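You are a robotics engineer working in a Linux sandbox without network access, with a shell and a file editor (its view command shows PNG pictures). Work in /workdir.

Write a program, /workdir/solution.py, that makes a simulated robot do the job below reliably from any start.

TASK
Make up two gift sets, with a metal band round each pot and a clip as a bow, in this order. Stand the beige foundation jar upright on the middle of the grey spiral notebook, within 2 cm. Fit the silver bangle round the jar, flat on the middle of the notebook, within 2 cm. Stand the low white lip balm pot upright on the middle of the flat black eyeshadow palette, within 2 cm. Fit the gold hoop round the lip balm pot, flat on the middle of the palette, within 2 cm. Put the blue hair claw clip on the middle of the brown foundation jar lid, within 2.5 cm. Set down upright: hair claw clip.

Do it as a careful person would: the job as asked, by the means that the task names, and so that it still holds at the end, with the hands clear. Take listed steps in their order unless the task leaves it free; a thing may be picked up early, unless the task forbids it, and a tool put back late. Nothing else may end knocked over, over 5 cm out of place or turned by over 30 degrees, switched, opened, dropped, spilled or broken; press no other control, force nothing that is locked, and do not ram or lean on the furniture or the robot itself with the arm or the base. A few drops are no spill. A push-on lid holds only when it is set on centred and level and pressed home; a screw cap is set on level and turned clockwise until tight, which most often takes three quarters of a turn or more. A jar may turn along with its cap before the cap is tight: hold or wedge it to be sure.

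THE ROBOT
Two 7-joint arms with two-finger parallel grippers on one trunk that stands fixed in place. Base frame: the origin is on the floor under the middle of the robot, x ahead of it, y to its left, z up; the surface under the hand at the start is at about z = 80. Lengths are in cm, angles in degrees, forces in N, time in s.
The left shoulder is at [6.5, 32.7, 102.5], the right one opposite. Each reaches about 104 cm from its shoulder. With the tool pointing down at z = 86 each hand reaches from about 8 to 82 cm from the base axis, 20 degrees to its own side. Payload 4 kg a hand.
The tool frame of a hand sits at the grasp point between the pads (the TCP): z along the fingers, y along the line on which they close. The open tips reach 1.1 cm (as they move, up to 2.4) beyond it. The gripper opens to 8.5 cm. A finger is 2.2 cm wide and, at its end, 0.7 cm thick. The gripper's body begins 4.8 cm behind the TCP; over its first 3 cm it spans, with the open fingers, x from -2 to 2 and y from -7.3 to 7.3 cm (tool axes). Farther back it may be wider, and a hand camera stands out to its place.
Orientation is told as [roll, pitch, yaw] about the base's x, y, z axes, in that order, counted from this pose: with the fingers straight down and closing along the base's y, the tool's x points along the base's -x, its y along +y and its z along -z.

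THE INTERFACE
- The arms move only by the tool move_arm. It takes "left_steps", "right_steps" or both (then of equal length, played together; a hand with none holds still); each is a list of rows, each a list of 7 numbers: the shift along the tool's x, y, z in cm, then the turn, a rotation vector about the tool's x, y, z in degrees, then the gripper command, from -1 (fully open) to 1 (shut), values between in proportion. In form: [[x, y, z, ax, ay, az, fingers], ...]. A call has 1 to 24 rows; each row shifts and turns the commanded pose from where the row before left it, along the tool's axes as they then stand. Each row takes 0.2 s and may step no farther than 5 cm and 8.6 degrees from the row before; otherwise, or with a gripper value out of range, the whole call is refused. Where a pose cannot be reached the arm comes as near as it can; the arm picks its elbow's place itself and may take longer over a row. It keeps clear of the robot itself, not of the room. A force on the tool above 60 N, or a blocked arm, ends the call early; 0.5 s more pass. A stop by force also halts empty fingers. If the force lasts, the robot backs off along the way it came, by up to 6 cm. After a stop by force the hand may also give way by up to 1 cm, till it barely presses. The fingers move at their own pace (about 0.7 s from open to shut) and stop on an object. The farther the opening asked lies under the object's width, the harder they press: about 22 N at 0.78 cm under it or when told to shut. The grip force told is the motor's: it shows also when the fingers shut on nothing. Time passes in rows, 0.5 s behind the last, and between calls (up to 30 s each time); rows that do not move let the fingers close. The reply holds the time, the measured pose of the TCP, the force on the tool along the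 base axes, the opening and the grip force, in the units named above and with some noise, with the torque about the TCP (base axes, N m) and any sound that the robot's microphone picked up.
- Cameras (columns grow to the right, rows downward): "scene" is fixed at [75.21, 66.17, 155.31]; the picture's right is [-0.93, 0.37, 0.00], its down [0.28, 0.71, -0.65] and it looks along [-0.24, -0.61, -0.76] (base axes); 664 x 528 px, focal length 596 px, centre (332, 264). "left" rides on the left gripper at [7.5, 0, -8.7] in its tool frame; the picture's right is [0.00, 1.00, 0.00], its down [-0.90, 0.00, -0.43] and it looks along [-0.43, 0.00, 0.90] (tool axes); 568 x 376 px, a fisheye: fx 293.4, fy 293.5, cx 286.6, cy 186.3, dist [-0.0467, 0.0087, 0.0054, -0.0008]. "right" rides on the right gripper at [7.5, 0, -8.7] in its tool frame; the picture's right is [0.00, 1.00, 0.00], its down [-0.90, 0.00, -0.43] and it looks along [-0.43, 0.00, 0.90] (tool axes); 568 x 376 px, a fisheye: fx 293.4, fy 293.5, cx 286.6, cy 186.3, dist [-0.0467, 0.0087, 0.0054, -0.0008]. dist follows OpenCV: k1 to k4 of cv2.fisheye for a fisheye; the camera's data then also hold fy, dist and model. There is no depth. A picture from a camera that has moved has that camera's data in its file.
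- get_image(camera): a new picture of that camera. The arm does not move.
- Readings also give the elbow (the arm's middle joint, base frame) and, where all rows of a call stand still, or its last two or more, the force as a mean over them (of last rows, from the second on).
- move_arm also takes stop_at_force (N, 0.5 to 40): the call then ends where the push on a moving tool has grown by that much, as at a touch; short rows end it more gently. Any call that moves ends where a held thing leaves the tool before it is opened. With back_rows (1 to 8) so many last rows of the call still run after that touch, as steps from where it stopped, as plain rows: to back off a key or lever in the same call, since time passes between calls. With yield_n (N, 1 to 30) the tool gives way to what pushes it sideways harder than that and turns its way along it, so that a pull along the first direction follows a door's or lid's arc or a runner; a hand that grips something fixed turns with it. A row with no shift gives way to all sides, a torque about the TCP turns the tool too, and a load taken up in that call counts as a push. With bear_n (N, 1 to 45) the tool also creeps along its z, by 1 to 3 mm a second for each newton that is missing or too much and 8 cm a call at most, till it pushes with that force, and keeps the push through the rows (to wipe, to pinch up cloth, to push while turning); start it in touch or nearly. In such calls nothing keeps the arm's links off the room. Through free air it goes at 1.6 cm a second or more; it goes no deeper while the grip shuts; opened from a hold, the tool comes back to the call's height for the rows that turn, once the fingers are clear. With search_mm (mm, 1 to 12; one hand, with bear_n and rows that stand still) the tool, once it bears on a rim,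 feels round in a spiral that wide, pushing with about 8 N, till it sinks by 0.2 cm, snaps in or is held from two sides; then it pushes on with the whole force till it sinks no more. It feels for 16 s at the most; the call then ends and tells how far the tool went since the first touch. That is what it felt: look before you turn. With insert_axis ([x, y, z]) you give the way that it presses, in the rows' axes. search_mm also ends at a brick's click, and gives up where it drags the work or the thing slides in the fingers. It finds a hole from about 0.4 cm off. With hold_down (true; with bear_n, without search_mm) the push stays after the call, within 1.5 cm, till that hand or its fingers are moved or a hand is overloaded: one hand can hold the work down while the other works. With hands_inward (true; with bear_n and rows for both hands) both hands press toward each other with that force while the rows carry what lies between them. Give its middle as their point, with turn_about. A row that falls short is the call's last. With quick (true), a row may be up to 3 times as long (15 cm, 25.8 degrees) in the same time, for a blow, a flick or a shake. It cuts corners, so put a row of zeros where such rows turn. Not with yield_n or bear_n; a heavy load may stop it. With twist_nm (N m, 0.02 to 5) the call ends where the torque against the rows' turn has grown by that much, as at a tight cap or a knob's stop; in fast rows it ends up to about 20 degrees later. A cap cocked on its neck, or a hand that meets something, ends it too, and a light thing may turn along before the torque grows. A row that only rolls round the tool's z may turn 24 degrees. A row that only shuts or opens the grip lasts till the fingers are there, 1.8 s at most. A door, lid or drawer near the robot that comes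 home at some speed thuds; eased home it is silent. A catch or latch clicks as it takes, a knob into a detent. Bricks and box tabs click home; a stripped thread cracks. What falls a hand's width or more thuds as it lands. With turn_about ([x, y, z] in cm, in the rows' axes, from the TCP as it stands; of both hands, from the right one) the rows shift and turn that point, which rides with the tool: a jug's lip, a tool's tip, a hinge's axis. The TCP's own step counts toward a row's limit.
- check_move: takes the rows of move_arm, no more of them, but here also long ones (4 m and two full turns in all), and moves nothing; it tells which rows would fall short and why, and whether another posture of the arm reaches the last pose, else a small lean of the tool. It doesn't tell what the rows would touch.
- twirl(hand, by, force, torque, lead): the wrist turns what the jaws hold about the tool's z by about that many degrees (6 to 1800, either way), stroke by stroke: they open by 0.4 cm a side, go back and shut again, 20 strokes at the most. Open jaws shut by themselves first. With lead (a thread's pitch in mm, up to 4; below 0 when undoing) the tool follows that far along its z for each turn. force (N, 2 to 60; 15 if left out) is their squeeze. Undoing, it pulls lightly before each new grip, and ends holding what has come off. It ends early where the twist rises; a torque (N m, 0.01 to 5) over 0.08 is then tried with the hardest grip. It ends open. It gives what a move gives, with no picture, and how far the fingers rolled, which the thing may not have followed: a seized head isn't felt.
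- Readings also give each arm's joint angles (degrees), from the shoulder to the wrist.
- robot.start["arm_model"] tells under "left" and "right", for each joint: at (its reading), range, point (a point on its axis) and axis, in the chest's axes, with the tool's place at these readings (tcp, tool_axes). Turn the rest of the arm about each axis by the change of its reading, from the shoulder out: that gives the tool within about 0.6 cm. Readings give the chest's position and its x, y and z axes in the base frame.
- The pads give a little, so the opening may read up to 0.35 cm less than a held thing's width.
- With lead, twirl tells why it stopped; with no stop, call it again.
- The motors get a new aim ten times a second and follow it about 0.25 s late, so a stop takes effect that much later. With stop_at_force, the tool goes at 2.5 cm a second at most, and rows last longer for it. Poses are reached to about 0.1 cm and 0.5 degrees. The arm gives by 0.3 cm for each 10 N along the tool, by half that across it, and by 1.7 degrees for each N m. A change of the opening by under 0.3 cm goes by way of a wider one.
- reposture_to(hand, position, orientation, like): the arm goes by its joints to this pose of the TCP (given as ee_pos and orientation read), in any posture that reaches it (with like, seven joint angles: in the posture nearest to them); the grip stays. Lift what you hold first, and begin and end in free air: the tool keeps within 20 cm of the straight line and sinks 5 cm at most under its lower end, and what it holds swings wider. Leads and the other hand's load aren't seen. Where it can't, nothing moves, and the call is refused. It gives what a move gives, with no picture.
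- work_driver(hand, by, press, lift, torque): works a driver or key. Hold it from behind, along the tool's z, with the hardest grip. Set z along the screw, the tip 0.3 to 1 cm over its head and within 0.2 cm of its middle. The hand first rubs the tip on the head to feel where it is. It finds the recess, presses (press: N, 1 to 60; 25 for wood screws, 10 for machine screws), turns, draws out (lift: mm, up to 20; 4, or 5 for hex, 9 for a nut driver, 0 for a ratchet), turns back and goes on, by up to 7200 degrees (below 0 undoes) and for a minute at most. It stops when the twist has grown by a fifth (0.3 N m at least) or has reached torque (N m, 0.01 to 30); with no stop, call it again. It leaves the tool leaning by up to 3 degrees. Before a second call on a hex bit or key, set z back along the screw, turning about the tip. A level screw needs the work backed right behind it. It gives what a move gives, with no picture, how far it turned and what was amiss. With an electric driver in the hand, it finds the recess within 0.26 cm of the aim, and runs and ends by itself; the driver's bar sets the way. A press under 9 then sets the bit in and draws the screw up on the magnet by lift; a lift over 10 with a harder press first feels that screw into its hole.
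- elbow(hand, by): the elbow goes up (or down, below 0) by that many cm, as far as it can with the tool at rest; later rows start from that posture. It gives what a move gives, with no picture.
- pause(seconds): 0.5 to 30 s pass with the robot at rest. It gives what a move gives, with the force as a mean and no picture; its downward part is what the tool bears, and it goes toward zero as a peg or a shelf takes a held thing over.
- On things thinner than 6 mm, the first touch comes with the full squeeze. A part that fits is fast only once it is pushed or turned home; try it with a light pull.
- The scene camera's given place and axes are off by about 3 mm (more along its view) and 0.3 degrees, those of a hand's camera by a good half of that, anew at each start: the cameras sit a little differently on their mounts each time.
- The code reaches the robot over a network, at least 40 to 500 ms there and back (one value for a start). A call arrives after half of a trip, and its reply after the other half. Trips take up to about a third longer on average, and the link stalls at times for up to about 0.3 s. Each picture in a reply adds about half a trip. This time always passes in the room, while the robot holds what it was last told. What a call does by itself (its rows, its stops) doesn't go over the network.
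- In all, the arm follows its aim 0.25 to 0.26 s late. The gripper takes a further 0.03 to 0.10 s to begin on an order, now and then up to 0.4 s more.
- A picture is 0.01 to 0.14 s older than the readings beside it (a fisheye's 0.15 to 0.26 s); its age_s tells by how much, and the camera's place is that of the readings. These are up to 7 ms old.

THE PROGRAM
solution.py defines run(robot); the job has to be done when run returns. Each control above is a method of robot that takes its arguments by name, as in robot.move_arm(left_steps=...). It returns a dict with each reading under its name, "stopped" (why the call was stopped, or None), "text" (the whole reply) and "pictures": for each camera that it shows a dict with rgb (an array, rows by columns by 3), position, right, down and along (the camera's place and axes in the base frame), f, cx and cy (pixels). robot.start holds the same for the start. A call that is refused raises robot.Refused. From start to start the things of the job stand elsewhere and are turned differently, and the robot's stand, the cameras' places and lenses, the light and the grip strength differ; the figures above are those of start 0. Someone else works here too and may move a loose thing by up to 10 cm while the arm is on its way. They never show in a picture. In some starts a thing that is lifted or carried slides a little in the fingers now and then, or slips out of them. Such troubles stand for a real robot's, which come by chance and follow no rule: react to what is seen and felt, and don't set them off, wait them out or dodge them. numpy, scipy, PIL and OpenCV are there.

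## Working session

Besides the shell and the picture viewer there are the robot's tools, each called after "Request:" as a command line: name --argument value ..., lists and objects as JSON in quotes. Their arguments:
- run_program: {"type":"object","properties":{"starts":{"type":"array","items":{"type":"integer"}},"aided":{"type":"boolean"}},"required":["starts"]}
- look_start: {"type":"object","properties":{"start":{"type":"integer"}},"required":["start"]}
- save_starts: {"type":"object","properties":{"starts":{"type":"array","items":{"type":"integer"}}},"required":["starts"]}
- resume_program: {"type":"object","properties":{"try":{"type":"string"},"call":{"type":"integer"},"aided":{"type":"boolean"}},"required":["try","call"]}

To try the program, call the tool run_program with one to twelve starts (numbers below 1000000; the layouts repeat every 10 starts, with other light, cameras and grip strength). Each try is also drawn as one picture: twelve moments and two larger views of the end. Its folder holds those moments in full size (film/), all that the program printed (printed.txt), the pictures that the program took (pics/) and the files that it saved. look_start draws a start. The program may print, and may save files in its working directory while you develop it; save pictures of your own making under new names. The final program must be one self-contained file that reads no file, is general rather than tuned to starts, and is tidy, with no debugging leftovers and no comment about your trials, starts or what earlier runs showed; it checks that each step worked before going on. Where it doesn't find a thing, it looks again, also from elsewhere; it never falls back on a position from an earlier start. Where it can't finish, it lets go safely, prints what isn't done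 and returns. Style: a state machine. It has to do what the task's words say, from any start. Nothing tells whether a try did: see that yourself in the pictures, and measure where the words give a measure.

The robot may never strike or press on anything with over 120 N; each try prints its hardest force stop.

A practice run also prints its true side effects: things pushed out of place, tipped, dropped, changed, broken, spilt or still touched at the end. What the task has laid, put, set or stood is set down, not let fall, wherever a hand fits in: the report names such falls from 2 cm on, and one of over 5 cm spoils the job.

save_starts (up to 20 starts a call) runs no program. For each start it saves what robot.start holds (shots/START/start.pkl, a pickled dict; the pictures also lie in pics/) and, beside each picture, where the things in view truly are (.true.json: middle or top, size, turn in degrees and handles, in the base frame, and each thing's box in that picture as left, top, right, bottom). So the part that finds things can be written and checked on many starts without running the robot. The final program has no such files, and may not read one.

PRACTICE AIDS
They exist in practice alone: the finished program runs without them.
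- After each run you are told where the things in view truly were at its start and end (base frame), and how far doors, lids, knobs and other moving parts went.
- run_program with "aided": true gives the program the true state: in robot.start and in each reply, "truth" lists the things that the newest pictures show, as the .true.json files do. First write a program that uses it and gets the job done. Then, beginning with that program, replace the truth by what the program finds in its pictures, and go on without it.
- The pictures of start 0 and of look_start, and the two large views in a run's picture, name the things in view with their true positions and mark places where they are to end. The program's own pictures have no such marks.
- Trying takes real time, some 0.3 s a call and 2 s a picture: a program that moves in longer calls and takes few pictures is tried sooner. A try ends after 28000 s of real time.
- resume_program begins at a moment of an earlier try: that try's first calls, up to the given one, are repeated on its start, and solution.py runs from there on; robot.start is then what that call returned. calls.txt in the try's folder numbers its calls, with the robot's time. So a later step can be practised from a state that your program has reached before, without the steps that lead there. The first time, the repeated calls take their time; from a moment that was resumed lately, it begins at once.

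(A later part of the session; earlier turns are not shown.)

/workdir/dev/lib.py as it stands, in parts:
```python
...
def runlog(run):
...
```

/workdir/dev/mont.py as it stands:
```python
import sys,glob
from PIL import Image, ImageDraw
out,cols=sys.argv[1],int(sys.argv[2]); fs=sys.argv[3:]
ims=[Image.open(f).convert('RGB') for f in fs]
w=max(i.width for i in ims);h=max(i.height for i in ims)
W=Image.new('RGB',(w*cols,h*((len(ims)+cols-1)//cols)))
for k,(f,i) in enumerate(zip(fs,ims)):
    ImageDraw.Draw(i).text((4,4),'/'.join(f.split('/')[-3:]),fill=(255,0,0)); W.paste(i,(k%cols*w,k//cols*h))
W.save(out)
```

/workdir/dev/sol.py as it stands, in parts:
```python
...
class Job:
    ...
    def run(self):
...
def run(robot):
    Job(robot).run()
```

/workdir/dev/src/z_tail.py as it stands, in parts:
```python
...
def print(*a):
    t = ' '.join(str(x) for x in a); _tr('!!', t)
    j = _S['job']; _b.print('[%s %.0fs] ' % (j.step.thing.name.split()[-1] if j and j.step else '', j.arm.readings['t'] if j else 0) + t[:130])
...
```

```bash
cd /workdir; cut -c1-200 runs/010_start0/trace.txt | sed -e 's/ err \[[^]]*\] q/ q/; s/ F \[[^]]*\]//' | grep -v "^  pic" | head -130
```

```text
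== PREPARE  t 0.0 cpu 1
  mv 7  t 2.0 [27.88, -28.04, 107.79] h-180 t-0 q [-2, -12, -11, 111, -2, 81, 172] w 8.52 0.1  
== SURVEY  t 10.7 cpu 1
  mv 11  t 14.6 [75.45, 45.25, 102.97] h-41 t35 q [-25, 45, -6, 52, -28, 68, 70] w 8.5 0.1  
  mv 4  t 18.0 [66.96, 36.79, 102.95] h-41 t35 q [-23, 30, -9, 81, -30, 54, 72] w 8.5 0.0  
  mv 4  t 20.6 [58.24, 28.29, 102.83] h-41 t35 q [-20, 17, -12, 102, -33, 43, 70] w 8.5 0.1  
  mv 4  t 23.3 [49.74, 19.96, 102.88] h-40 t35 q [-12, 5, -16, 116, -34, 35, 61] w 8.5 0.0  
  mv 4  t 25.9 [40.9, 11.67, 102.99] h-40 t35 q [-3, -4, -26, 125, -26, 28, 37] w 8.5 0.0  
  see spiral notebook OK 0.63 [49.43, -2.13, 80.0] yaw 135 err [0.23, -0.33] tilt None yaw None z None
  see eyeshadow palette OK 0.43 [54.93, 15.72, 80.0] yaw 67 err [0.03, -0.18] tilt 0 yaw 67.0 z [80.0, 80.9]
  mv 10  t 38.3 [60.15, -5.83, 98.57] h-36 t30 q [29, 33, -11, 81, 10, 37, -7] w 8.5 0.0  
  mv 6  t 42.0 [71.79, 5.78, 98.85] h-39 t30 q [8, 41, -19, 68, 5, 45, 16] w 8.5 0.0  
  see bangle OK 0.56 [63.38, 7.23, 80.0] yaw 0 err [0.08, -0.17] tilt 0 yaw -65.0 z [80.0, 80.5]
  see hoop OK 0.36 [72.83, 1.93, 80.0] yaw 0 err [0.13, -0.17] tilt 0 yaw -64.0 z [80.0, 80.3]
  see foundation jar OK 0.55 [73.58, 33.73, 80.0] yaw 0 err [0.08, -0.17] tilt 0 yaw -120.0 z [80.0, 85.6]
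  see hair claw clip OK 0.69 [67.1, 16.23, 80.0] yaw 57 err [0.11, -0.03] tilt 0 yaw -125.0 z [80.0, 83.2]
  see lip balm pot OK 0.35 [71.73, 29.13, 80.0] yaw 0 err [0.13, -0.17] tilt 0 yaw -125.0 z [80.0, 82.2]
== CHOOSE  t 43.1 cpu 26
== FIND foundation jar t 43.1 cpu 26
  mv 1  t 59.2 [71.8, 5.87, 98.84] h-38 t30 q [8, 41, -19, 68, 5, 44, 16] w 6.03 0.1  
  mv 16  t 63.6 [69.94, 37.48, 92.58] h-44 t30 q [-35, 46, -36, 77, 1, 46, 56] w 6.03 0.0  
  see foundation jar OK 0.37 [73.53, 33.68, 80.0] yaw 0 err [0.03, -0.22] tilt 0 yaw -120.0 z [80.0, 85.6]
== APPROACH foundation jar t 66.7 cpu 27
  grasp foundation jar [73.5, 33.8, 84.2] h-75 t32 cost 0.26 yaw 0
  mv 5  t 70.5 [73.46, 33.86, 89.89] h-75 t32 q [-19, 58, -10, 50, -24, 74, 95] w 6.03 0.1  
  mv 6 {'stop_at_force': 3} t 72.3 [73.45, 33.97, 87.25] h-75 t32 q [-19, 59, -11, 51, -24, 71, 96] w 6.03 0.1  
  see foundation jar OK 0.72 [73.38, 33.78, 80.0] yaw 0 err [-0.12, -0.12] tilt 0 yaw -120.0 z [80.0, 85.6]
== GRIP foundation jar t 73.4 cpu 28
  mv 1  t 74.4 [73.25, 33.96, 87.2] h-75 t32 q [-19, 59, -11, 52, -24, 70, 97] w 6.03 0.0  
  mv 6 {'stop_at_force': 3} t 76.2 [73.25, 33.92, 84.2] h-75 t32 q [-19, 61, -11, 54, -24, 67, 98] w 6.03 0.0  
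  mv 1  t 77.4 [73.26, 33.92, 84.24] h-75 t32 q [-19, 61, -11, 53, -24, 67, 98] w 4.61 18.2  
  mv 2  t 78.3 [73.17, 33.96, 85.73] h-75 t32 q [-19, 60, -11, 53, -24, 69, 98] w 4.61 18.5  
== CARRY foundation jar t 78.3 cpu 28
  mv 2  t 80.0 [73.13, 33.85, 88.48] h-75 t32 q [-19, 58, -11, 52, -24, 71, 96] w 4.61 18.3  
  mv 21  t 84.8 [49.47, -2.02, 86.74] h-74 t32 q [14, 36, -18, 106, -37, 21, 80] w 4.61 18.7  
  see spiral notebook OK 0.77 [48.88, -2.38, 80.0] yaw 135 err [-0.32, -0.58] tilt None yaw None z None
== PUT foundation jar t 85.9 cpu 31
  mv 1  t 88.7 [48.85, -2.24, 86.83] h-74 t32 q [14, 35, -18, 107, -37, 21, 79] w 4.61 18.5  
  mv 1  t 89.5 [48.9, -2.25, 86.65] h-74 t32 q [14, 36, -18, 107, -37, 20, 80] w 4.61 18.9  
  mv 1 {'stop_at_force': 3} t 90.2 [48.8, -2.22, 86.17] h-74 t32 q [14, 36, -19, 107, -37, 20, 80] w 4.61 18.5  
  mv 11 {'stop_at_force': 3} t 92.0 [48.83, -2.28, 85.33] h-74 t32 q [13, 37, -20, 108, -37, 18, 81] w 4.61 18.5 stopped in row 6 (left hand): the force on the to
  mv 1  t 93.0 [48.73, -2.24, 85.34] h-74 t32 q [13, 37, -20, 108, -38, 18, 81] w 6.09 0.1  
  mv 3  t 94.3 [48.68, -2.25, 88.25] h-74 t32 q [15, 33, -17, 106, -36, 23, 77] w 6.09 0.0  
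== CHECK foundation jar t 94.3 cpu 31
  mv 4  t 96.2 [47.09, 2.23, 93.95] h-70 t30 q [14, 23, -13, 109, -32, 30, 70] w 6.09 0.0  
  see foundation jar OK 1.00 [48.83, -2.59, 81.1] yaw 1 err [-0.07, -0.19] tilt 0 yaw -119.0 z [81.1, 86.7]
  see spiral notebook OK 0.65 [48.98, -2.48, 80.0] yaw 135 err [-0.22, -0.68] tilt None yaw None z None
== CHOOSE foundation jar t 97.4 cpu 33
== FIND bangle t 97.4 cpu 33
  mv 1  t 100.8 [47.09, 2.23, 93.95] h-70 t30 q [14, 23, -13, 109, -32, 30, 69] w 8.47 0.1  
  mv 8  t 103.6 [61.61, 12.06, 92.64] h-69 t30 q [1, 36, -10, 88, -29, 45, 80] w 8.47 0.1  
  see bangle OK 0.63 [63.28, 7.23, 80.0] yaw 0 err [-0.02, -0.17] tilt 0 yaw -65.0 z [80.0, 80.5]
== APPROACH bangle t 104.7 cpu 34
  grasp bangle [63.28, 7.23, 81.08] h-21 t0 cost 0.06 yaw 294
  mv 9  t 108.8 [63.22, 7.46, 83.93] h-21 t-0 q [40, 57, 37, 61, -32, 72, 15] w 8.47 0.0  
  see bangle OK 0.44 [63.48, 7.28, 80.0] yaw 294 err [0.18, -0.12] tilt 0 yaw -65.0 z [80.0, 80.5]
== GRIP bangle t 111.2 cpu 36
  mv 2  t 112.6 [63.41, 7.43, 82.41] h-21 t0 q [32, 56, 20, 61, -18, 66, 8] w 8.47 0.1  
  mv 1  t 113.4 [63.45, 7.27, 82.58] h-21 t0 q [33, 56, 20, 60, -18, 67, 8] w 8.47 0.0  
  mv 4 {'stop_at_force': 3} t 115.0 [63.47, 7.29, 81.11] h-21 t0 q [32, 56, 20, 61, -18, 65, 8] w 8.53 0.6 stopped in row 4 (left hand): the force on the tool ch
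  mv 1  t 116.0 [63.58, 7.28, 81.58] h-21 t0 q [33, 56, 20, 61, -18, 65, 8] w 7.19 21.7  
  mv 2  t 116.9 [63.49, 7.19, 83.05] h-21 t0 q [33, 55, 20, 60, -18, 67, 7] w 7.19 21.4  
== CARRY bangle t 116.9 cpu 36
  mv 1  t 118.1 [63.36, 7.12, 83.95] h-21 t0 q [33, 55, 20, 60, -17, 68, 7] w 7.19 22.4  
  mv 9  t 120.6 [48.78, -2.82, 89.98] h-20 t0 q [52, 42, 22, 75, -16, 66, -8] w 7.19 22.5  
  band [0.05, -0.0, 1.58] tilt 0 true ([-0.33, 0.0, 1.53], 0)
  see foundation jar OK 0.88 [49.08, -2.59, 81.1] yaw 1 err [0.18, -0.19] tilt 0 yaw -119.0 z [81.1, 86.7]
== PUT bangle t 121.6 cpu 37
  mv 1  t 123.6 [49.07, -2.8, 89.99] h-20 t0 q [51, 42, 22, 75, -16, 66, -8] w 7.19 21.7  
  mv 1  t 124.4 [49.01, -2.55, 89.98] h-20 t0 q [51, 42, 22, 75, -16, 66, -8] w 7.19 22.2  
  mv 13 {'stop_at_force': 3} t 127.6 [49.06, -2.53, 83.5] h-20 t0 q [50, 46, 20, 80, -17, 57, -7] w 7.19 22.3  
  mv 3 {'stop_at_force': 3} t 128.7 [49.13, -2.43, 82.88] h-20 t0 q [50, 46, 20, 80, -17, 57, -6] w 7.19 21.7  
  mv 1  t 129.9 [49.13, -2.45, 82.9] h-20 t0 q [50, 46, 20, 80, -17, 57, -7] w 8.51 0.1  
  mv 3  t 131.2 [49.29, -2.36, 85.86] h-20 t0 q [50, 44, 20, 78, -16, 60, -7] w 8.51 0.1  
== CHECK bangle t 131.2 cpu 37
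  mv 1  t 132.7 [49.39, -2.26, 86.66] h-20 t0 q [50, 44, 20, 78, -16, 62, -7] w 8.51 0.0  
  mv 6  t 134.6 [44.15, -1.41, 93.72] h-10 t30 q [90, 28, 51, 111, -9, 26, -31] w 8.51 0.0  
  see bangle OK 0.21 [48.98, -2.45, 81.1] yaw 295 err [0.18, -0.15] tilt 0 yaw -64.0 z [81.1, 81.6]
  see foundation jar OK 0.74 [49.03, -2.54, 81.1] yaw 1 err [0.13, -0.14] tilt 0 yaw -119.0 z [81.1, 86.7]
  see spiral notebook OK 0.75 [49.48, -1.98, 80.0] yaw 135 err [0.28, -0.18] tilt None yaw None z None
== CHOOSE bangle t 137.4 cpu 40
== FIND lip balm pot t 137.4 cpu 40
  mv 1  t 141.0 [44.11, -1.46, 93.73] h-10 t30 q [78, 24, 32, 111, 15, 26, -53] w 5.64 0.0  
  mv 16  t 146.1 [66.9, 30.87, 92.62] h-18 t30 q [-15, 32, -18, 97, -2, 24, 22] w 5.64 0.0  
  see lip balm pot no 0.11 [70.28, 28.33, 80.0] yaw 0 err [-1.32, -0.97] tilt 0 yaw -125.0 z [80.0, 82.2]
  mv 5  t 149.7 [58.29, 38.17, 92.8] h-33 t30 q [-46, 31, -39, 105, -6, 28, 52] w 5.64 0.1  
  see lip balm pot OK 0.24 [71.78, 29.03, 80.0] yaw 0 err [0.18, -0.27] tilt 0 yaw -125.0 z [80.0, 82.2]
== APPROACH lip balm pot t 152.6 cpu 43
  grasp lip balm pot [71.72, 29.69, 82.74] h-85 t38 cost 0.93 yaw 0
  mv 11  t 158.1 [71.63, 29.88, 88.82] h-85 t38 q [-23, 62, -24, 49, -17, 76, 100] w 5.64 0.1  
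  mv 2  t 159.1 [71.65, 29.81, 86.63] h-85 t38 q [-23, 64, -24, 50, -17, 73, 101] w 5.64 0.1  
  see lip balm pot OK 0.34 [71.38, 29.18, 80.0] yaw 0 err [-0.22, -0.12] tilt 0 yaw -125.0 z [80.0, 82.2]
== GRIP lip balm pot t 160.1 cpu 45
  mv 1  t 161.2 [71.28, 29.97, 85.74] h-85 t38 q [-23, 64, -25, 52, -17, 72, 102] w 5.64 0.1  
  mv 1  t 162.0 [71.33, 29.79, 85.75] h-85 t38 q [-23, 64, -25, 52, -17, 72, 102] w 5.64 0.1  
  mv 6 {'stop_at_force': 3} t 163.8 [71.33, 29.77, 82.73] h-85 t38 q [-23, 66, -25, 53, -17, 69, 103] w 5.64 0.1  
  mv 1  t 164.8 [71.33, 29.77, 82.75] h-85 t38 q [-23, 66, -24, 53, -17, 69, 103] w 4.53 18.9  
  mv 2  t 165.7 [71.32, 29.87, 84.14] h-85 t38 q [-23, 65, -24, 53, -17, 70, 103] w 4.53 19.2  
== CARRY lip balm pot t 165.7 cpu 45
  mv 4  t 167.5 [71.21, 29.86, 91.87] h-85 t38 q [-23, 60, -25, 49, -17, 78, 98] w 4.53 19.6  
  mv 11  t 170.3 [54.88, 16.35, 85.58] h-84 t38 q [-23, 46, -32, 100, -26, 38, 105] w 4.53 19.2  
  see eyeshadow palette OK 0.61 [54.78, 15.87, 80.0] yaw 67 err [-0.12, -0.03] tilt 0 yaw 67.0 z [80.0, 80.9]
== PUT lip balm pot t 172.7 cpu 46
  mv 1  t 174.5 [54.77, 16.48, 85.54] h-84 t38 q [-15, 42, -18, 100, -40, 43, 116] w 4.53 19.7  
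  mv 1 {'stop_at_force': 3} t 175.3 [54.76, 16.43, 85.1] h-84 t38 q [-14, 43, -17, 100, -41, 43, 118] w 4.53 19.5  
  mv 11 {'stop_at_force': 3} t 177.0 [54.72, 16.45, 84.28] h-84 t38 q [-14, 44, -18, 101, -41, 42, 118] w 4.53 19.7 stopped in row 6 (left hand): the force on th
  mv 1  t 178.0 [54.71, 16.45, 84.28] h-84 t38 q [-14, 44, -18, 101, -41, 42, 118] w 5.61 0.2  
  mv 3  t 179.2 [54.7, 16.64, 87.37] h-84 t38 q [-14, 40, -17, 100, -40, 46, 115] w 5.61 0.0  
== CHECK lip balm pot t 179.2 cpu 46
  mv 5  t 181.4 [53.69, 20.98, 94.27] h-79 t30 q [-12, 28, -11, 98, -32, 53, 101] w 5.61 0.1  
  see lip balm pot OK 0.94 [54.68, 15.71, 81.5] yaw 0 err [-0.12, -0.19] tilt 0 yaw -125.0 z [81.5, 83.7]
  see eyeshadow palette OK 0.62 [54.93, 15.72, 80.0] yaw 66 err [0.03, -0.18] tilt 0 yaw 67.0 z [80.0, 80.9]
== CHOOSE lip balm pot t 182.4 cpu 48
== FIND hoop t 182.4 cpu 48
  mv 1  t 184.6 [53.68, 20.98, 94.28] h-79 t30 q [-12, 28, -11, 98, -31, 53, 100] w 7.24 0.1  
  mv 9  t 187.9 [71.18, 6.68, 92.65] h-70 t30 q [10, 49, -3, 62, -28, 57, 71] w 7.24 0.1  
  see hoop OK 0.66 [72.68, 1.93, 80.0] yaw 0 err [-0.02, -0.17] tilt 0 yaw -64.0 z [80.0, 80.3]
== APPROACH hoop t 189.0 cpu 49
  grasp hoop [72.95, 1.83, 81.79] h-21 t15 cost 0.31 yaw 294
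  mv 10  t 193.2 [73.04, 1.95, 84.54] h-21 t15 q [35, 60, 26, 50, -26, 59, 8] w 7.24 0.0  
  see hoop OK 0.64 [72.83, 1.98, 80.0] yaw 294 err [0.13, -0.12] tilt 0 yaw -64.0 z [80.0, 80.3]
== GRIP hoop t 195.5 cpu 51
  mv 2  t 196.9 [73.06, 2.01, 83.29] h-21 t15 q [32, 60, 18, 51, -18, 56, 4] w 7.24 0.1  
  mv 1  t 197.7 [73.15, 1.81, 83.2] h-21 t15 q [32, 60, 18, 50, -18, 57, 4] w 7.24 0.0  
  mv 1  t 198.4 [73.17, 1.83, 83.3] h-21 t15 q [32, 60, 18, 50, -18, 57, 4] w 7.24 0.1  
  mv 4 {'stop_at_force': 3} t 200.0 [72.98, 1.87, 81.8] h-21 t15 q [32, 61, 18, 52, -18, 55, 4] w 7.24 0.0 stopped in row 4 (left hand): the force on the tool c
  mv 1  t 201.3 [73.12, 1.92, 82.15] h-21 t15 q [32, 61, 18, 51, -17, 55, 4] w 5.85 21.6  
  mv 2  t 202.4 [73.1, 1.98, 83.65] h-21 t15 q [32, 60, 18, 50, -17, 57, 4] w 5.85 21.3  
== CARRY hoop t 202.4 cpu 51
  mv 11  t 205.8 [54.92, 15.74, 87.71] h-20 t15 q [30, 30, 16, 104, -15, 33, 13] w 5.85 22.0  
```

View /workdir/runs/010_start0/film.png

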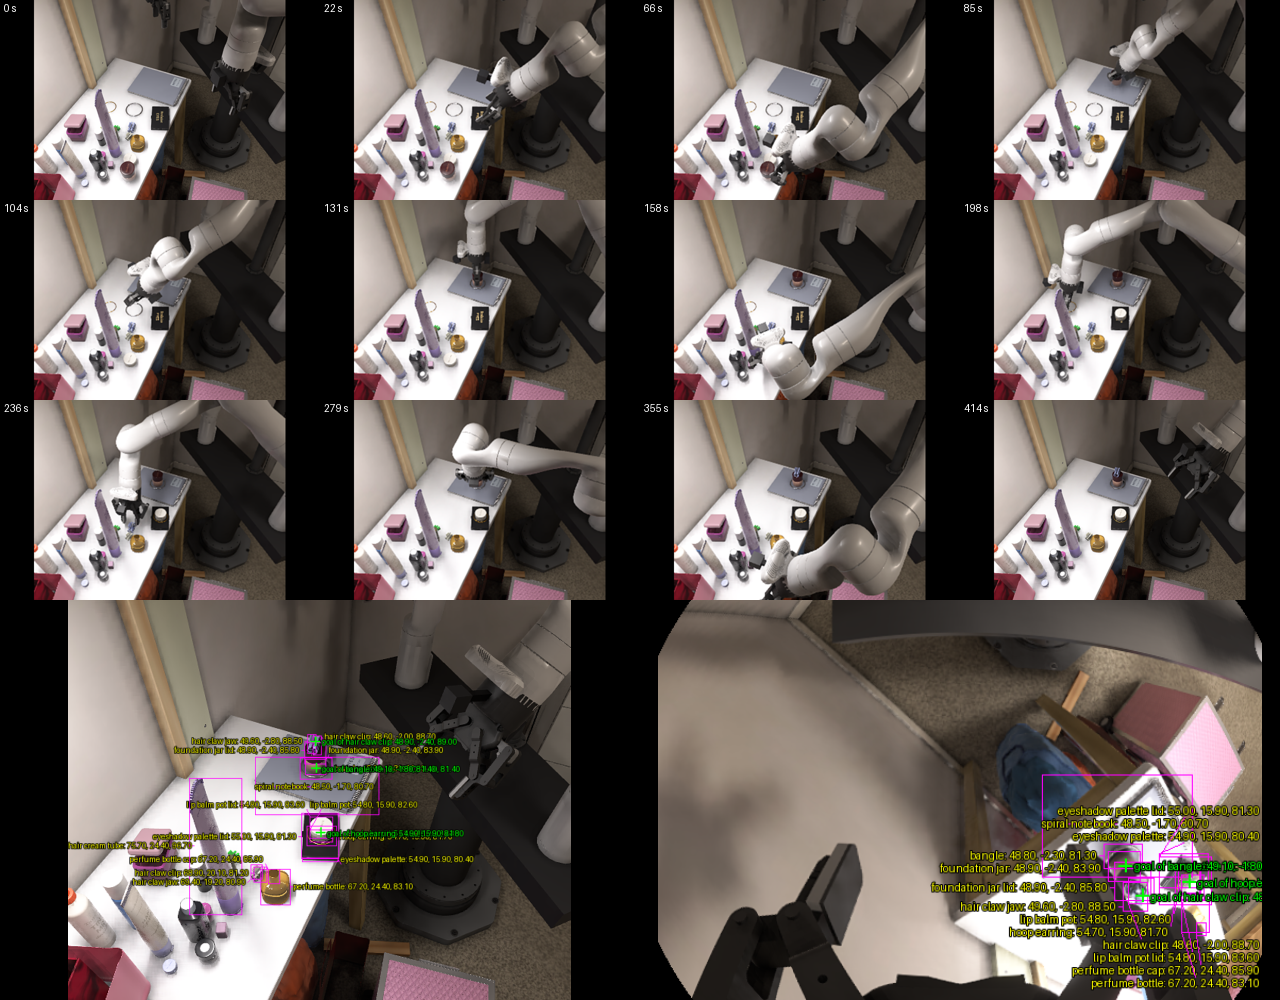

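```bash
cd /workdir; cut -c1-200 runs/010_start0/trace.txt | sed -e 's/ err \[[^]]*\] q/ q/; s/ F \[[^]]*\]//' | sed -n '/== CARRY hoop/,$p' | grep -v "  mv" | head -70; cat > dev/pics.py <<'E'
import sys; sys.path.insert(0,'/workdir/dev')
from lib import *
import subprocess
r=sys.argv[1]; L=runlog(r); idx=[int(a) for a in sys.argv[2:]]
for i in idx: print(i,L[i]['tag'],L[i]['file'][-12:])
subprocess.run(['python','/workdir/dev/mont.py','/workdir/v/a.png','3' if len(idx)>4 else '2',*[L[i]['file'] for i in idx]])
E
python - <<'E'
import sys; sys.path.insert(0,'dev')
from lib import *
print([(i,e['tag'].split()[0]+' '+e['tag'].split()[-1]) for i,e in enumerate(runlog('010_start0'))][:36])
E
```

```text
== CARRY hoop t 202.4 cpu 51
  pic 23
  band [-0.8, 0.1, 2.01] tilt 15 true ([-0.96, -0.02, 1.9], 0)
  see lip balm pot OK 0.66 [54.83, 15.76, 81.5] yaw 0 err [0.03, -0.14] tilt 0 yaw -125.0 z [81.5, 83.7]
== PUT hoop t 206.9 cpu 52
== CHECK hoop t 215.7 cpu 52
  pic 24
  see hoop OK 0.36 [54.75, 15.73, 81.5] yaw 295 err [0.05, -0.17] tilt 0 yaw -62.0 z [81.5, 81.8]
  see lip balm pot OK 0.83 [54.78, 15.71, 81.5] yaw 0 err [-0.02, -0.19] tilt 0 yaw -125.0 z [81.5, 83.7]
  see eyeshadow palette OK 0.55 [54.88, 15.72, 80.0] yaw 67 err [-0.02, -0.18] tilt 0 yaw 67.0 z [80.0, 80.9]
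== CHOOSE hoop t 220.4 cpu 54
== FIND hair claw clip t 220.4 cpu 54
  pic 25
  see hair claw clip OK 0.66 [67.04, 15.99, 80.0] yaw 54 err [0.05, -0.27] tilt 0 yaw -125.0 z [80.0, 83.2]
== APPROACH hair claw clip t 226.4 cpu 55
  grasp hair claw clip [66.86, 15.74, 82.9] h54 t15 cost 0.28 yaw 54
  pic 26
  see hair claw clip OK 0.77 [67.34, 16.47, 80.0] yaw 54 err [0.35, 0.21] tilt 0 yaw -125.0 z [80.0, 83.2]
== GRIP hair claw clip t 235.7 cpu 57
== CARRY hair claw clip t 241.6 cpu 57
  pic 27
  see foundation jar OK 0.81 [49.18, -2.19, 81.1] yaw 1 err [0.28, 0.21] tilt 0 yaw -119.0 z [81.1, 86.7]
== PUT hair claw clip t 247.8 cpu 57
== CHECK hair claw clip t 255.2 cpu 57
  pic 28
  see hair claw clip OK 0.72 [49.27, -2.58, 87.1] yaw 55 err [0.18, -0.23] tilt 0 yaw -125.0 z [87.1, 90.2]
  see foundation jar OK 0.32 [48.08, -1.64, 81.1] yaw 1 err [-0.82, 0.76] tilt 0 yaw -119.0 z [81.1, 86.7]
== CHOOSE hair claw clip t 261.1 cpu 59
== FIND foundation jar t 261.1 cpu 59
  pic 29
  see foundation jar OK 0.53 [49.03, -2.49, 81.1] yaw 1 err [0.13, -0.09] tilt 0 yaw -119.0 z [81.1, 86.7]
== CHOOSE foundation jar t 265.5 cpu 60
== REVIEW foundation jar t 265.5 cpu 60
  pic 30
  see foundation jar OK 0.43 [48.23, -2.24, 81.1] yaw 1 err [-0.67, 0.16] tilt 0 yaw -119.0 z [81.1, 86.7]
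  see spiral notebook no 0.13 [49.48, -2.03, 80.0] yaw 135 err [0.28, -0.23] tilt None yaw None z None
  see bangle no 0.12 [48.43, -3.0, 81.1] yaw 295 err [-0.37, -0.7] tilt 0 yaw -64.0 z [81.1, 81.6]
  pic 31
  see bangle no 0.10 [48.38, -2.95, 81.1] yaw 295 err [-0.42, -0.65] tilt 0 yaw -64.0 z [81.1, 81.6]
  pic 32
  see bangle no 0.15 [48.63, -2.5, 81.1] yaw 295 err [-0.17, -0.2] tilt 0 yaw -64.0 z [81.1, 81.6]
  see bangle no 0.10 [48.68, -2.5, 81.1] yaw 0 err [-0.12, -0.2] tilt 0 yaw -64.0 z [81.1, 81.6]
  pic 33
  see bangle no 0.14 [48.68, -2.5, 81.1] yaw 295 err [-0.12, -0.2] tilt 0 yaw -64.0 z [81.1, 81.6]
  see bangle no 0.09 [48.73, -2.45, 81.1] yaw 0 err [-0.07, -0.15] tilt 0 yaw -64.0 z [81.1, 81.6]
  pic 34
  pic 35
  pic 36
  pic 37
  pic 38
  pic 39
  pic 40
  see bangle no 0.14 [48.94, -2.52, 81.1] yaw 0 err [0.14, -0.22] tilt 0 yaw -64.0 z [81.1, 81.6]
!! Setback in REVIEW: the bangle is not to be seen
== RECOVER foundation jar t 318.8 cpu 77
== CHOOSE foundation jar t 324.0 cpu 77
== FIND bangle t 324.0 cpu 77
  pic 41
  see bangle no 0.13 [48.38, -3.0, 81.1] yaw 295 err [-0.42, -0.7] tilt 0 yaw -64.0 z [81.1, 81.6]
  pic 42
  see bangle no 0.15 [48.68, -2.45, 81.1] yaw 295 err [-0.12, -0.15] tilt 0 yaw -64.0 z [81.1, 81.6]
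  see bangle no 0.09 [48.68, -2.45, 81.1] yaw 0 err [-0.12, -0.15] tilt 0 yaw -64.0 z [81.1, 81.6]
  pic 43
  see bangle no 0.15 [48.78, -2.45, 81.1] yaw 295 err [-0.02, -0.15] tilt 0 yaw -64.0 z [81.1, 81.6]
  see bangle no 0.09 [48.78, -2.45, 81.1] yaw 0 err [-0.02, -0.15] tilt 0 yaw -64.0 z [81.1, 81.6]
  pic 44
  pic 45
  pic 46
  pic 47
  pic 48
[(0, 'prepare prepare'), (1, 'survey survey'), (2, 'survey survey'), (3, 'survey survey'), (4, 'survey survey'), (5, 'survey survey'), (6, 'survey survey'), (7, 'survey survey'), (8, 'find jar'), (9, 'approach jar'), (10, 'carry jar'), (11, 'check jar'), (12, 'find bangle'), (13, 'approach bangle'), (14, 'carry bangle'), (15, 'check bangle'), (16, 'find pot'), (17, 'find pot'), (18, 'approach pot'), (19, 'carry pot'), (20, 'check pot'), (21, 'find hoop'), (22, 'approach hoop'), (23, 'carry hoop'), (24, 'check hoop'), (25, 'find clip'), (26, 'approach clip'), (27, 'carry clip'), (28, 'check clip'), (29, 'find jar'), (30, 'review jar'), (31, 'review jar'), (32, 'review jar'), (33, 'review jar'), (34, 'review jar'), (35, 'review jar')]
```

```bash
cd /workdir; ls; ls dev dev/src runs; wc -l dev/src/*.py; cat dev/build.sh
```

```text
dev
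pics
runs
shots
solution.py
start0
v
dev:
aided2.py
base.py
build.sh
data.py
ed.py
exp1_body.py
exp2_body.py
exp3_body.py
h.py
head.py
lib.py
mont.py
p1.py
p2.py
p3.py
pics.py
sol.py
src
t1.py
t2.py
t3.py
t4.py
t_cal.py
t_clasp.py
t_glob.py
t_loc.py
t_map.py

dev/src:
a_base.py
b_see.py
c_world.py
d_job.py
z_tail.py

runs:
002_start0
003_start2
004_start0
005_start1
005_start2
005_start3
005_start4
006_start10
006_start5
006_start6
006_start7
006_start8
006_start9
007_start8
007_start9
008_start8
008_start9
009_start2
009_start3
010_start0
  232 dev/src/a_base.py
  199 dev/src/b_see.py
  304 dev/src/c_world.py
  487 dev/src/d_job.py
   60 dev/src/z_tail.py
 1282 total
#!/bin/bash
# build.sh [dev]  -> /workdir/solution.py ; always refreshes dev/sol.py (no tail)
cd /workdir/dev
cat src/a_base.py src/b_see.py src/c_world.py src/d_job.py > sol.py
if [ "$1" = dev ]; then cat sol.py src/z_tail.py > ../solution.py; elif [ "$1" = final ]; then cp sol.py ../solution.py; fi
```

```bash
cd /workdir; cat dev/src/a_base.py
```

```text
"""Makes up two gift sets: each a pot on a flat base with a metal band round it, and a clip.

The left arm does the work. Its hand camera finds the table, maps what stands on it and finds
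the things of the job. A state machine then takes each step through finding, gripping, carrying,
putting and checking. Lengths are in cm, angles in degrees, places in the robot's base frame.
"""
import copy
import itertools
from collections import Counter, namedtuple
from enum import Enum, auto

import cv2
import numpy as np
from scipy import ndimage, sparse
from scipy.spatial.transform import Rotation

UP = np.array([0.0, 0.0, 1.0])
TABLE = 80.0


# ---------------------------------------------------------------------------- geometry

def ramp(x, low, high):
    """0 at low, 1 at high, straight in between and flat beyond."""
    return np.clip((x - low) / (high - low), 0, 1)


def sin(angle):
    return np.sin(np.radians(angle))


def cos(angle):
    return np.cos(np.radians(angle))


def toward(heading):
    return np.array([cos(heading), sin(heading), 0.0])


def bearing(vector):
    return np.degrees(np.arctan2(vector[..., 1], vector[..., 0]))


def apart(a, b):
    """The distance between points as seen from above."""
    return np.linalg.norm((a - b)[..., :2], axis=-1)


def at_height(point, z):
    return np.array([point[0], point[1], z])


def lattice(centre, half, step, axes=np.eye(3)):
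    """A grid of points round centre, in the plane of the first two rows of axes."""
    a, b = (np.arange(-round(h / step), round(h / step) + 1) * step
            for h in np.broadcast_to(half, 2))
    return (centre + a[:, None, None] * axes[0] + b[None, :, None] * axes[1]).astype(np.float32)


def box_points(box, step):
    """Points on the faces of a box (x0, x1, y0, y1, z0, z1)."""
    low, high = np.array(box[::2]), np.array(box[1::2])
    lines = [np.linspace(a, b, int(np.ceil((b - a) / step)) + 1) for a, b in zip(low, high)]
    points = np.stack(np.meshgrid(*lines, indexing='ij'), -1).reshape(-1, 3)
    return points[((points == low) | (points == high)).any(1)]


# ---------------------------------------------------------------------------- the things
# A colour is told from a pixel's lightness and its red and blue excess over green.

def maroon(light, red, blue):
    return (ramp(red, 0.08, 0.25) * ramp(light, 0.65, 0.45) * ramp(blue, -0.25, -0.1)
            * ramp(blue - 0.4 * red, 0.08, 0.0))


def white(light, red, blue):
    return ramp(light, 0.6, 0.8) * ramp(np.hypot(red, blue), 0.14, 0.07)


def pale_blue(light, red, blue):
    return (ramp(blue, 0.06, 0.13) * ramp(red - 0.1 * blue, 0.03, -0.01)
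            * ramp(red, -0.14, -0.09) * ramp(light, 0.2, 0.3))


def slate(light, red, blue):
    return (ramp(blue - red, 0.01, 0.045) * ramp(blue - red, 0.25, 0.17) * ramp(red, 0.04, 0.01)
            * ramp(light, 0.25, 0.35) * ramp(light, 0.92, 0.82))


def black(light, red, blue):
    return ramp(light, 0.5, 0.28) * ramp(np.hypot(red, blue), 0.25, 0.12)


def gold(light, red, blue):
    return ramp(red - blue, 0.06, 0.25) * ramp(blue, -0.02, -0.08)


def silver(light, red, blue):
    return ramp(np.hypot(red, blue), 0.14, 0.07) * ramp(light, 0.97, 0.85)


# face: the height of the outline that is seen; blind: the share of an outline's score that does
# not hang on colour (for glare); sure: the least score of a sighting; rim: what sticks out round
# the outline.
Looks = namedtuple('Looks', 'colour face blind sure rim', defaults=[0.0])
# opening: of the fingers before the grip; depth: of the grip behind the fingertips;
# gap: between the fingertips and what the thing stands on; tilts: of the hand, best first.
Grip = namedtuple('Grip', 'opening depth gap tilts')


class Thing(namedtuple('Thing', 'name form length width height looks grip', defaults=[None])):
    """A thing of the job. Its place is the middle of its foot; its length lies along its yaw."""

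    @property
    def round(self):
        return self.form in ('pot', 'band')

    @property
    def radius(self):
        return self.width / 2 if self.round else np.hypot(self.length, self.width) / 2

    def outside(self, offsets, yaw):
        """How far points, given from the middle, lie outside the outline."""
        x, y = offsets[..., 0], offsets[..., 1]
        if self.round:
            return np.hypot(x, y) - self.radius
        return np.maximum(abs(x * cos(yaw) + y * sin(yaw)) - self.length / 2,
                          abs(y * cos(yaw) - x * sin(yaw)) - self.width / 2)

    def hull(self, yaw):
        """Points round the foot and the top, given from the middle of the foot."""
        rays = np.array([toward(angle) for angle in range(0, 360, 10)])
        if self.round:
            foot = rays * self.radius
        else:
            scale = np.maximum(abs(rays @ toward(yaw)) / self.length,
                               abs(rays @ toward(yaw + 90)) / self.width)
            foot = rays / (2 * scale[:, None])
        return np.vstack([foot, foot + self.height * UP])


NOTEBOOK = Thing('spiral notebook', 'mat', 22.2, 17.1, 1.1, Looks(slate, 1.1, 0.2, 0.3, 1.1))
PALETTE = Thing('eyeshadow palette', 'mat', 11.0, 7.0, 1.5, Looks(black, 1.4, 0.2, 0.22, 0.2))
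JAR = Thing('foundation jar', 'pot', 4.7, 4.7, 6.0, Looks(maroon, 5.9, 0.5, 0.3),
            Grip(6.0, 1.9, 1.8, (32, 38, 26, 20, 44)))
POT = Thing('lip balm pot', 'pot', 4.5, 4.5, 2.6, Looks(white, 2.5, 0.0, 0.28),
            Grip(5.6, 1.1, 0.35, (38, 32, 26, 20, 44)))
BANGLE = Thing('bangle', 'band', 7.4, 7.4, 0.5, Looks(silver, 0.25, 0.4, 0.25),
               Grip(8.5, 0.0, 0.0, (0, 5, 10, 15, 20, 25, 30, 35, 40)))
HOOP = Thing('hoop', 'band', 6.0, 6.0, 0.3, Looks(gold, 0.15, 0.4, 0.25),
             Grip(7.2, 0.0, 0.0, (0, 5, 10, 15, 20, 25, 30, 35, 40)))
CLIP = Thing('hair claw clip', 'clip', 4.1, 2.4, 3.2, Looks(pale_blue, 2.0, 0.0, 0.38),
             Grip(4.2, 1.2, 0.3, (15, 22, 8, 30, 38)))
THINGS = (NOTEBOOK, PALETTE, BANGLE, HOOP, JAR, CLIP, POT)

# host: what the thing goes on or round; seat: what it rests on; within: of the seat's middle.
Step = namedtuple('Step', 'thing host seat within words')
STEPS = (Step(JAR, NOTEBOOK, NOTEBOOK, 1.4, 'stand the foundation jar on the notebook'),
         Step(BANGLE, JAR, NOTEBOOK, 1.7, 'fit the bangle round the jar'),
         Step(POT, PALETTE, PALETTE, 1.4, 'stand the lip balm pot on the palette'),
         Step(HOOP, POT, PALETTE, 1.7, 'fit the hoop round the lip balm pot'),
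         Step(CLIP, JAR, JAR, 1.5, 'put the hair claw clip on the lid of the jar'))

Place = namedtuple('Place', 'foot yaw score', defaults=[0.0, 0.0])


# ---------------------------------------------------------------------------- the hand

SHOULDER = np.array([6.5, 32.7, 102.5])
UPPER_ARM, FOREARM, WRIST_TO_TCP = 42.1, 31.4, 31.0
FARTHEST = 92
WIDEST = 8.5
CAMERA = np.array([7.5, 0.0, -8.7])
PALM = (-1.9, 1.9, -2.6, 2.6, -9.0, -4.8)
BULK = ((-3.8, 3.8, -3.8, 3.8, -14.0, -8.5), (-4.5, 4.5, -4.5, 4.5, -36.0, -14.0),
        (-5.4, -3.2, -1.5, 1.5, -12.2, -8.5), (3.7, 9.8, -1.3, 1.3, -11.8, -8.4),
        (3.7, 8.0, -4.5, 4.5, -16.5, -13.7))


def tip_depth(opening):
    """How far the fingertips reach beyond the TCP; they swing forward as they shut."""
    return np.sqrt(5.75 ** 2 - (opening / 2 - 0.55) ** 2) - 3.32


def finger_boxes(opening):
    y, z = opening / 2, tip_depth(opening)
    one = [(-1.1, 1.1, y, y + 0.85, z - 1.9, z),
           (-1.1, 1.1, y, y + 1.3, z - 3.8, z - 1.9),
           (-1.9, 1.9, y + 0.4, y + 3.1, z - 5.6, z - 3.8),
           (-1.9, 1.9, 0.5 * y + 1.0, max(y + 3.1, 6.3), -9.0, z - 5.6)]
    return one + [(x0, x1, -y1, -y0, z0, z1) for x0, x1, y0, y1, z0, z1 in one] + [PALM]


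def hand_points(opening):
    """Points all over the hand, its camera and the wrist, in the tool frame."""
    return np.vstack([box_points(box, 0.6) for box in finger_boxes(opening)]
                     + [box_points(box, 1.1) for box in BULK])


class Stance(namedtuple('Stance', 'position heading tilt')):
    """A pose of the hand: the fingers point down, tilted toward the heading, camera in front."""

    @property
    def axes(self):
        ahead = toward(self.heading)
        x = cos(self.tilt) * ahead + sin(self.tilt) * UP
        z = sin(self.tilt) * ahead - cos(self.tilt) * UP
        return np.column_stack([x, np.cross(z, x), z])

    @classmethod
    def bringing(cls, offset, point, heading, tilt):
        """The stance that brings a point of the tool frame to a point of the room."""
        return cls(point - cls(None, heading, tilt).axes @ offset, heading, tilt)

    def moved(self, by):
        return self._replace(position=self.position + by)

    def placed(self, points):
        return self.position + points @ self.axes.T

    def strain(self):
        """A cost for being near the end of the reach or of the wrist's range."""
        along = self.axes[:, 2]
        line = self.position - WRIST_TO_TCP * along - SHOULDER
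        span = np.linalg.norm(line, axis=-1)
        corner = (FOREARM ** 2 + span ** 2 - UPPER_ARM ** 2) / (2 * FOREARM * span)
        slope = np.degrees(np.arcsin(line[..., 2] / span) - np.arccos(np.clip(corner, -1, 1)))
        turn = self.heading - bearing(line)
        bend = np.degrees(np.arccos(cos(slope) * cos(turn) * sin(self.tilt)
                                    - sin(slope) * cos(self.tilt)))
        return (ramp(span, 68, 71.5) + 20 * np.maximum(span - 71.5, 0) + 20 * ramp(span, 31, 26)
                + ramp(bend, 25, 5) + 20 * ramp(bend, 100, 115) + 20 * ramp(abs(turn), 120, 160))
```

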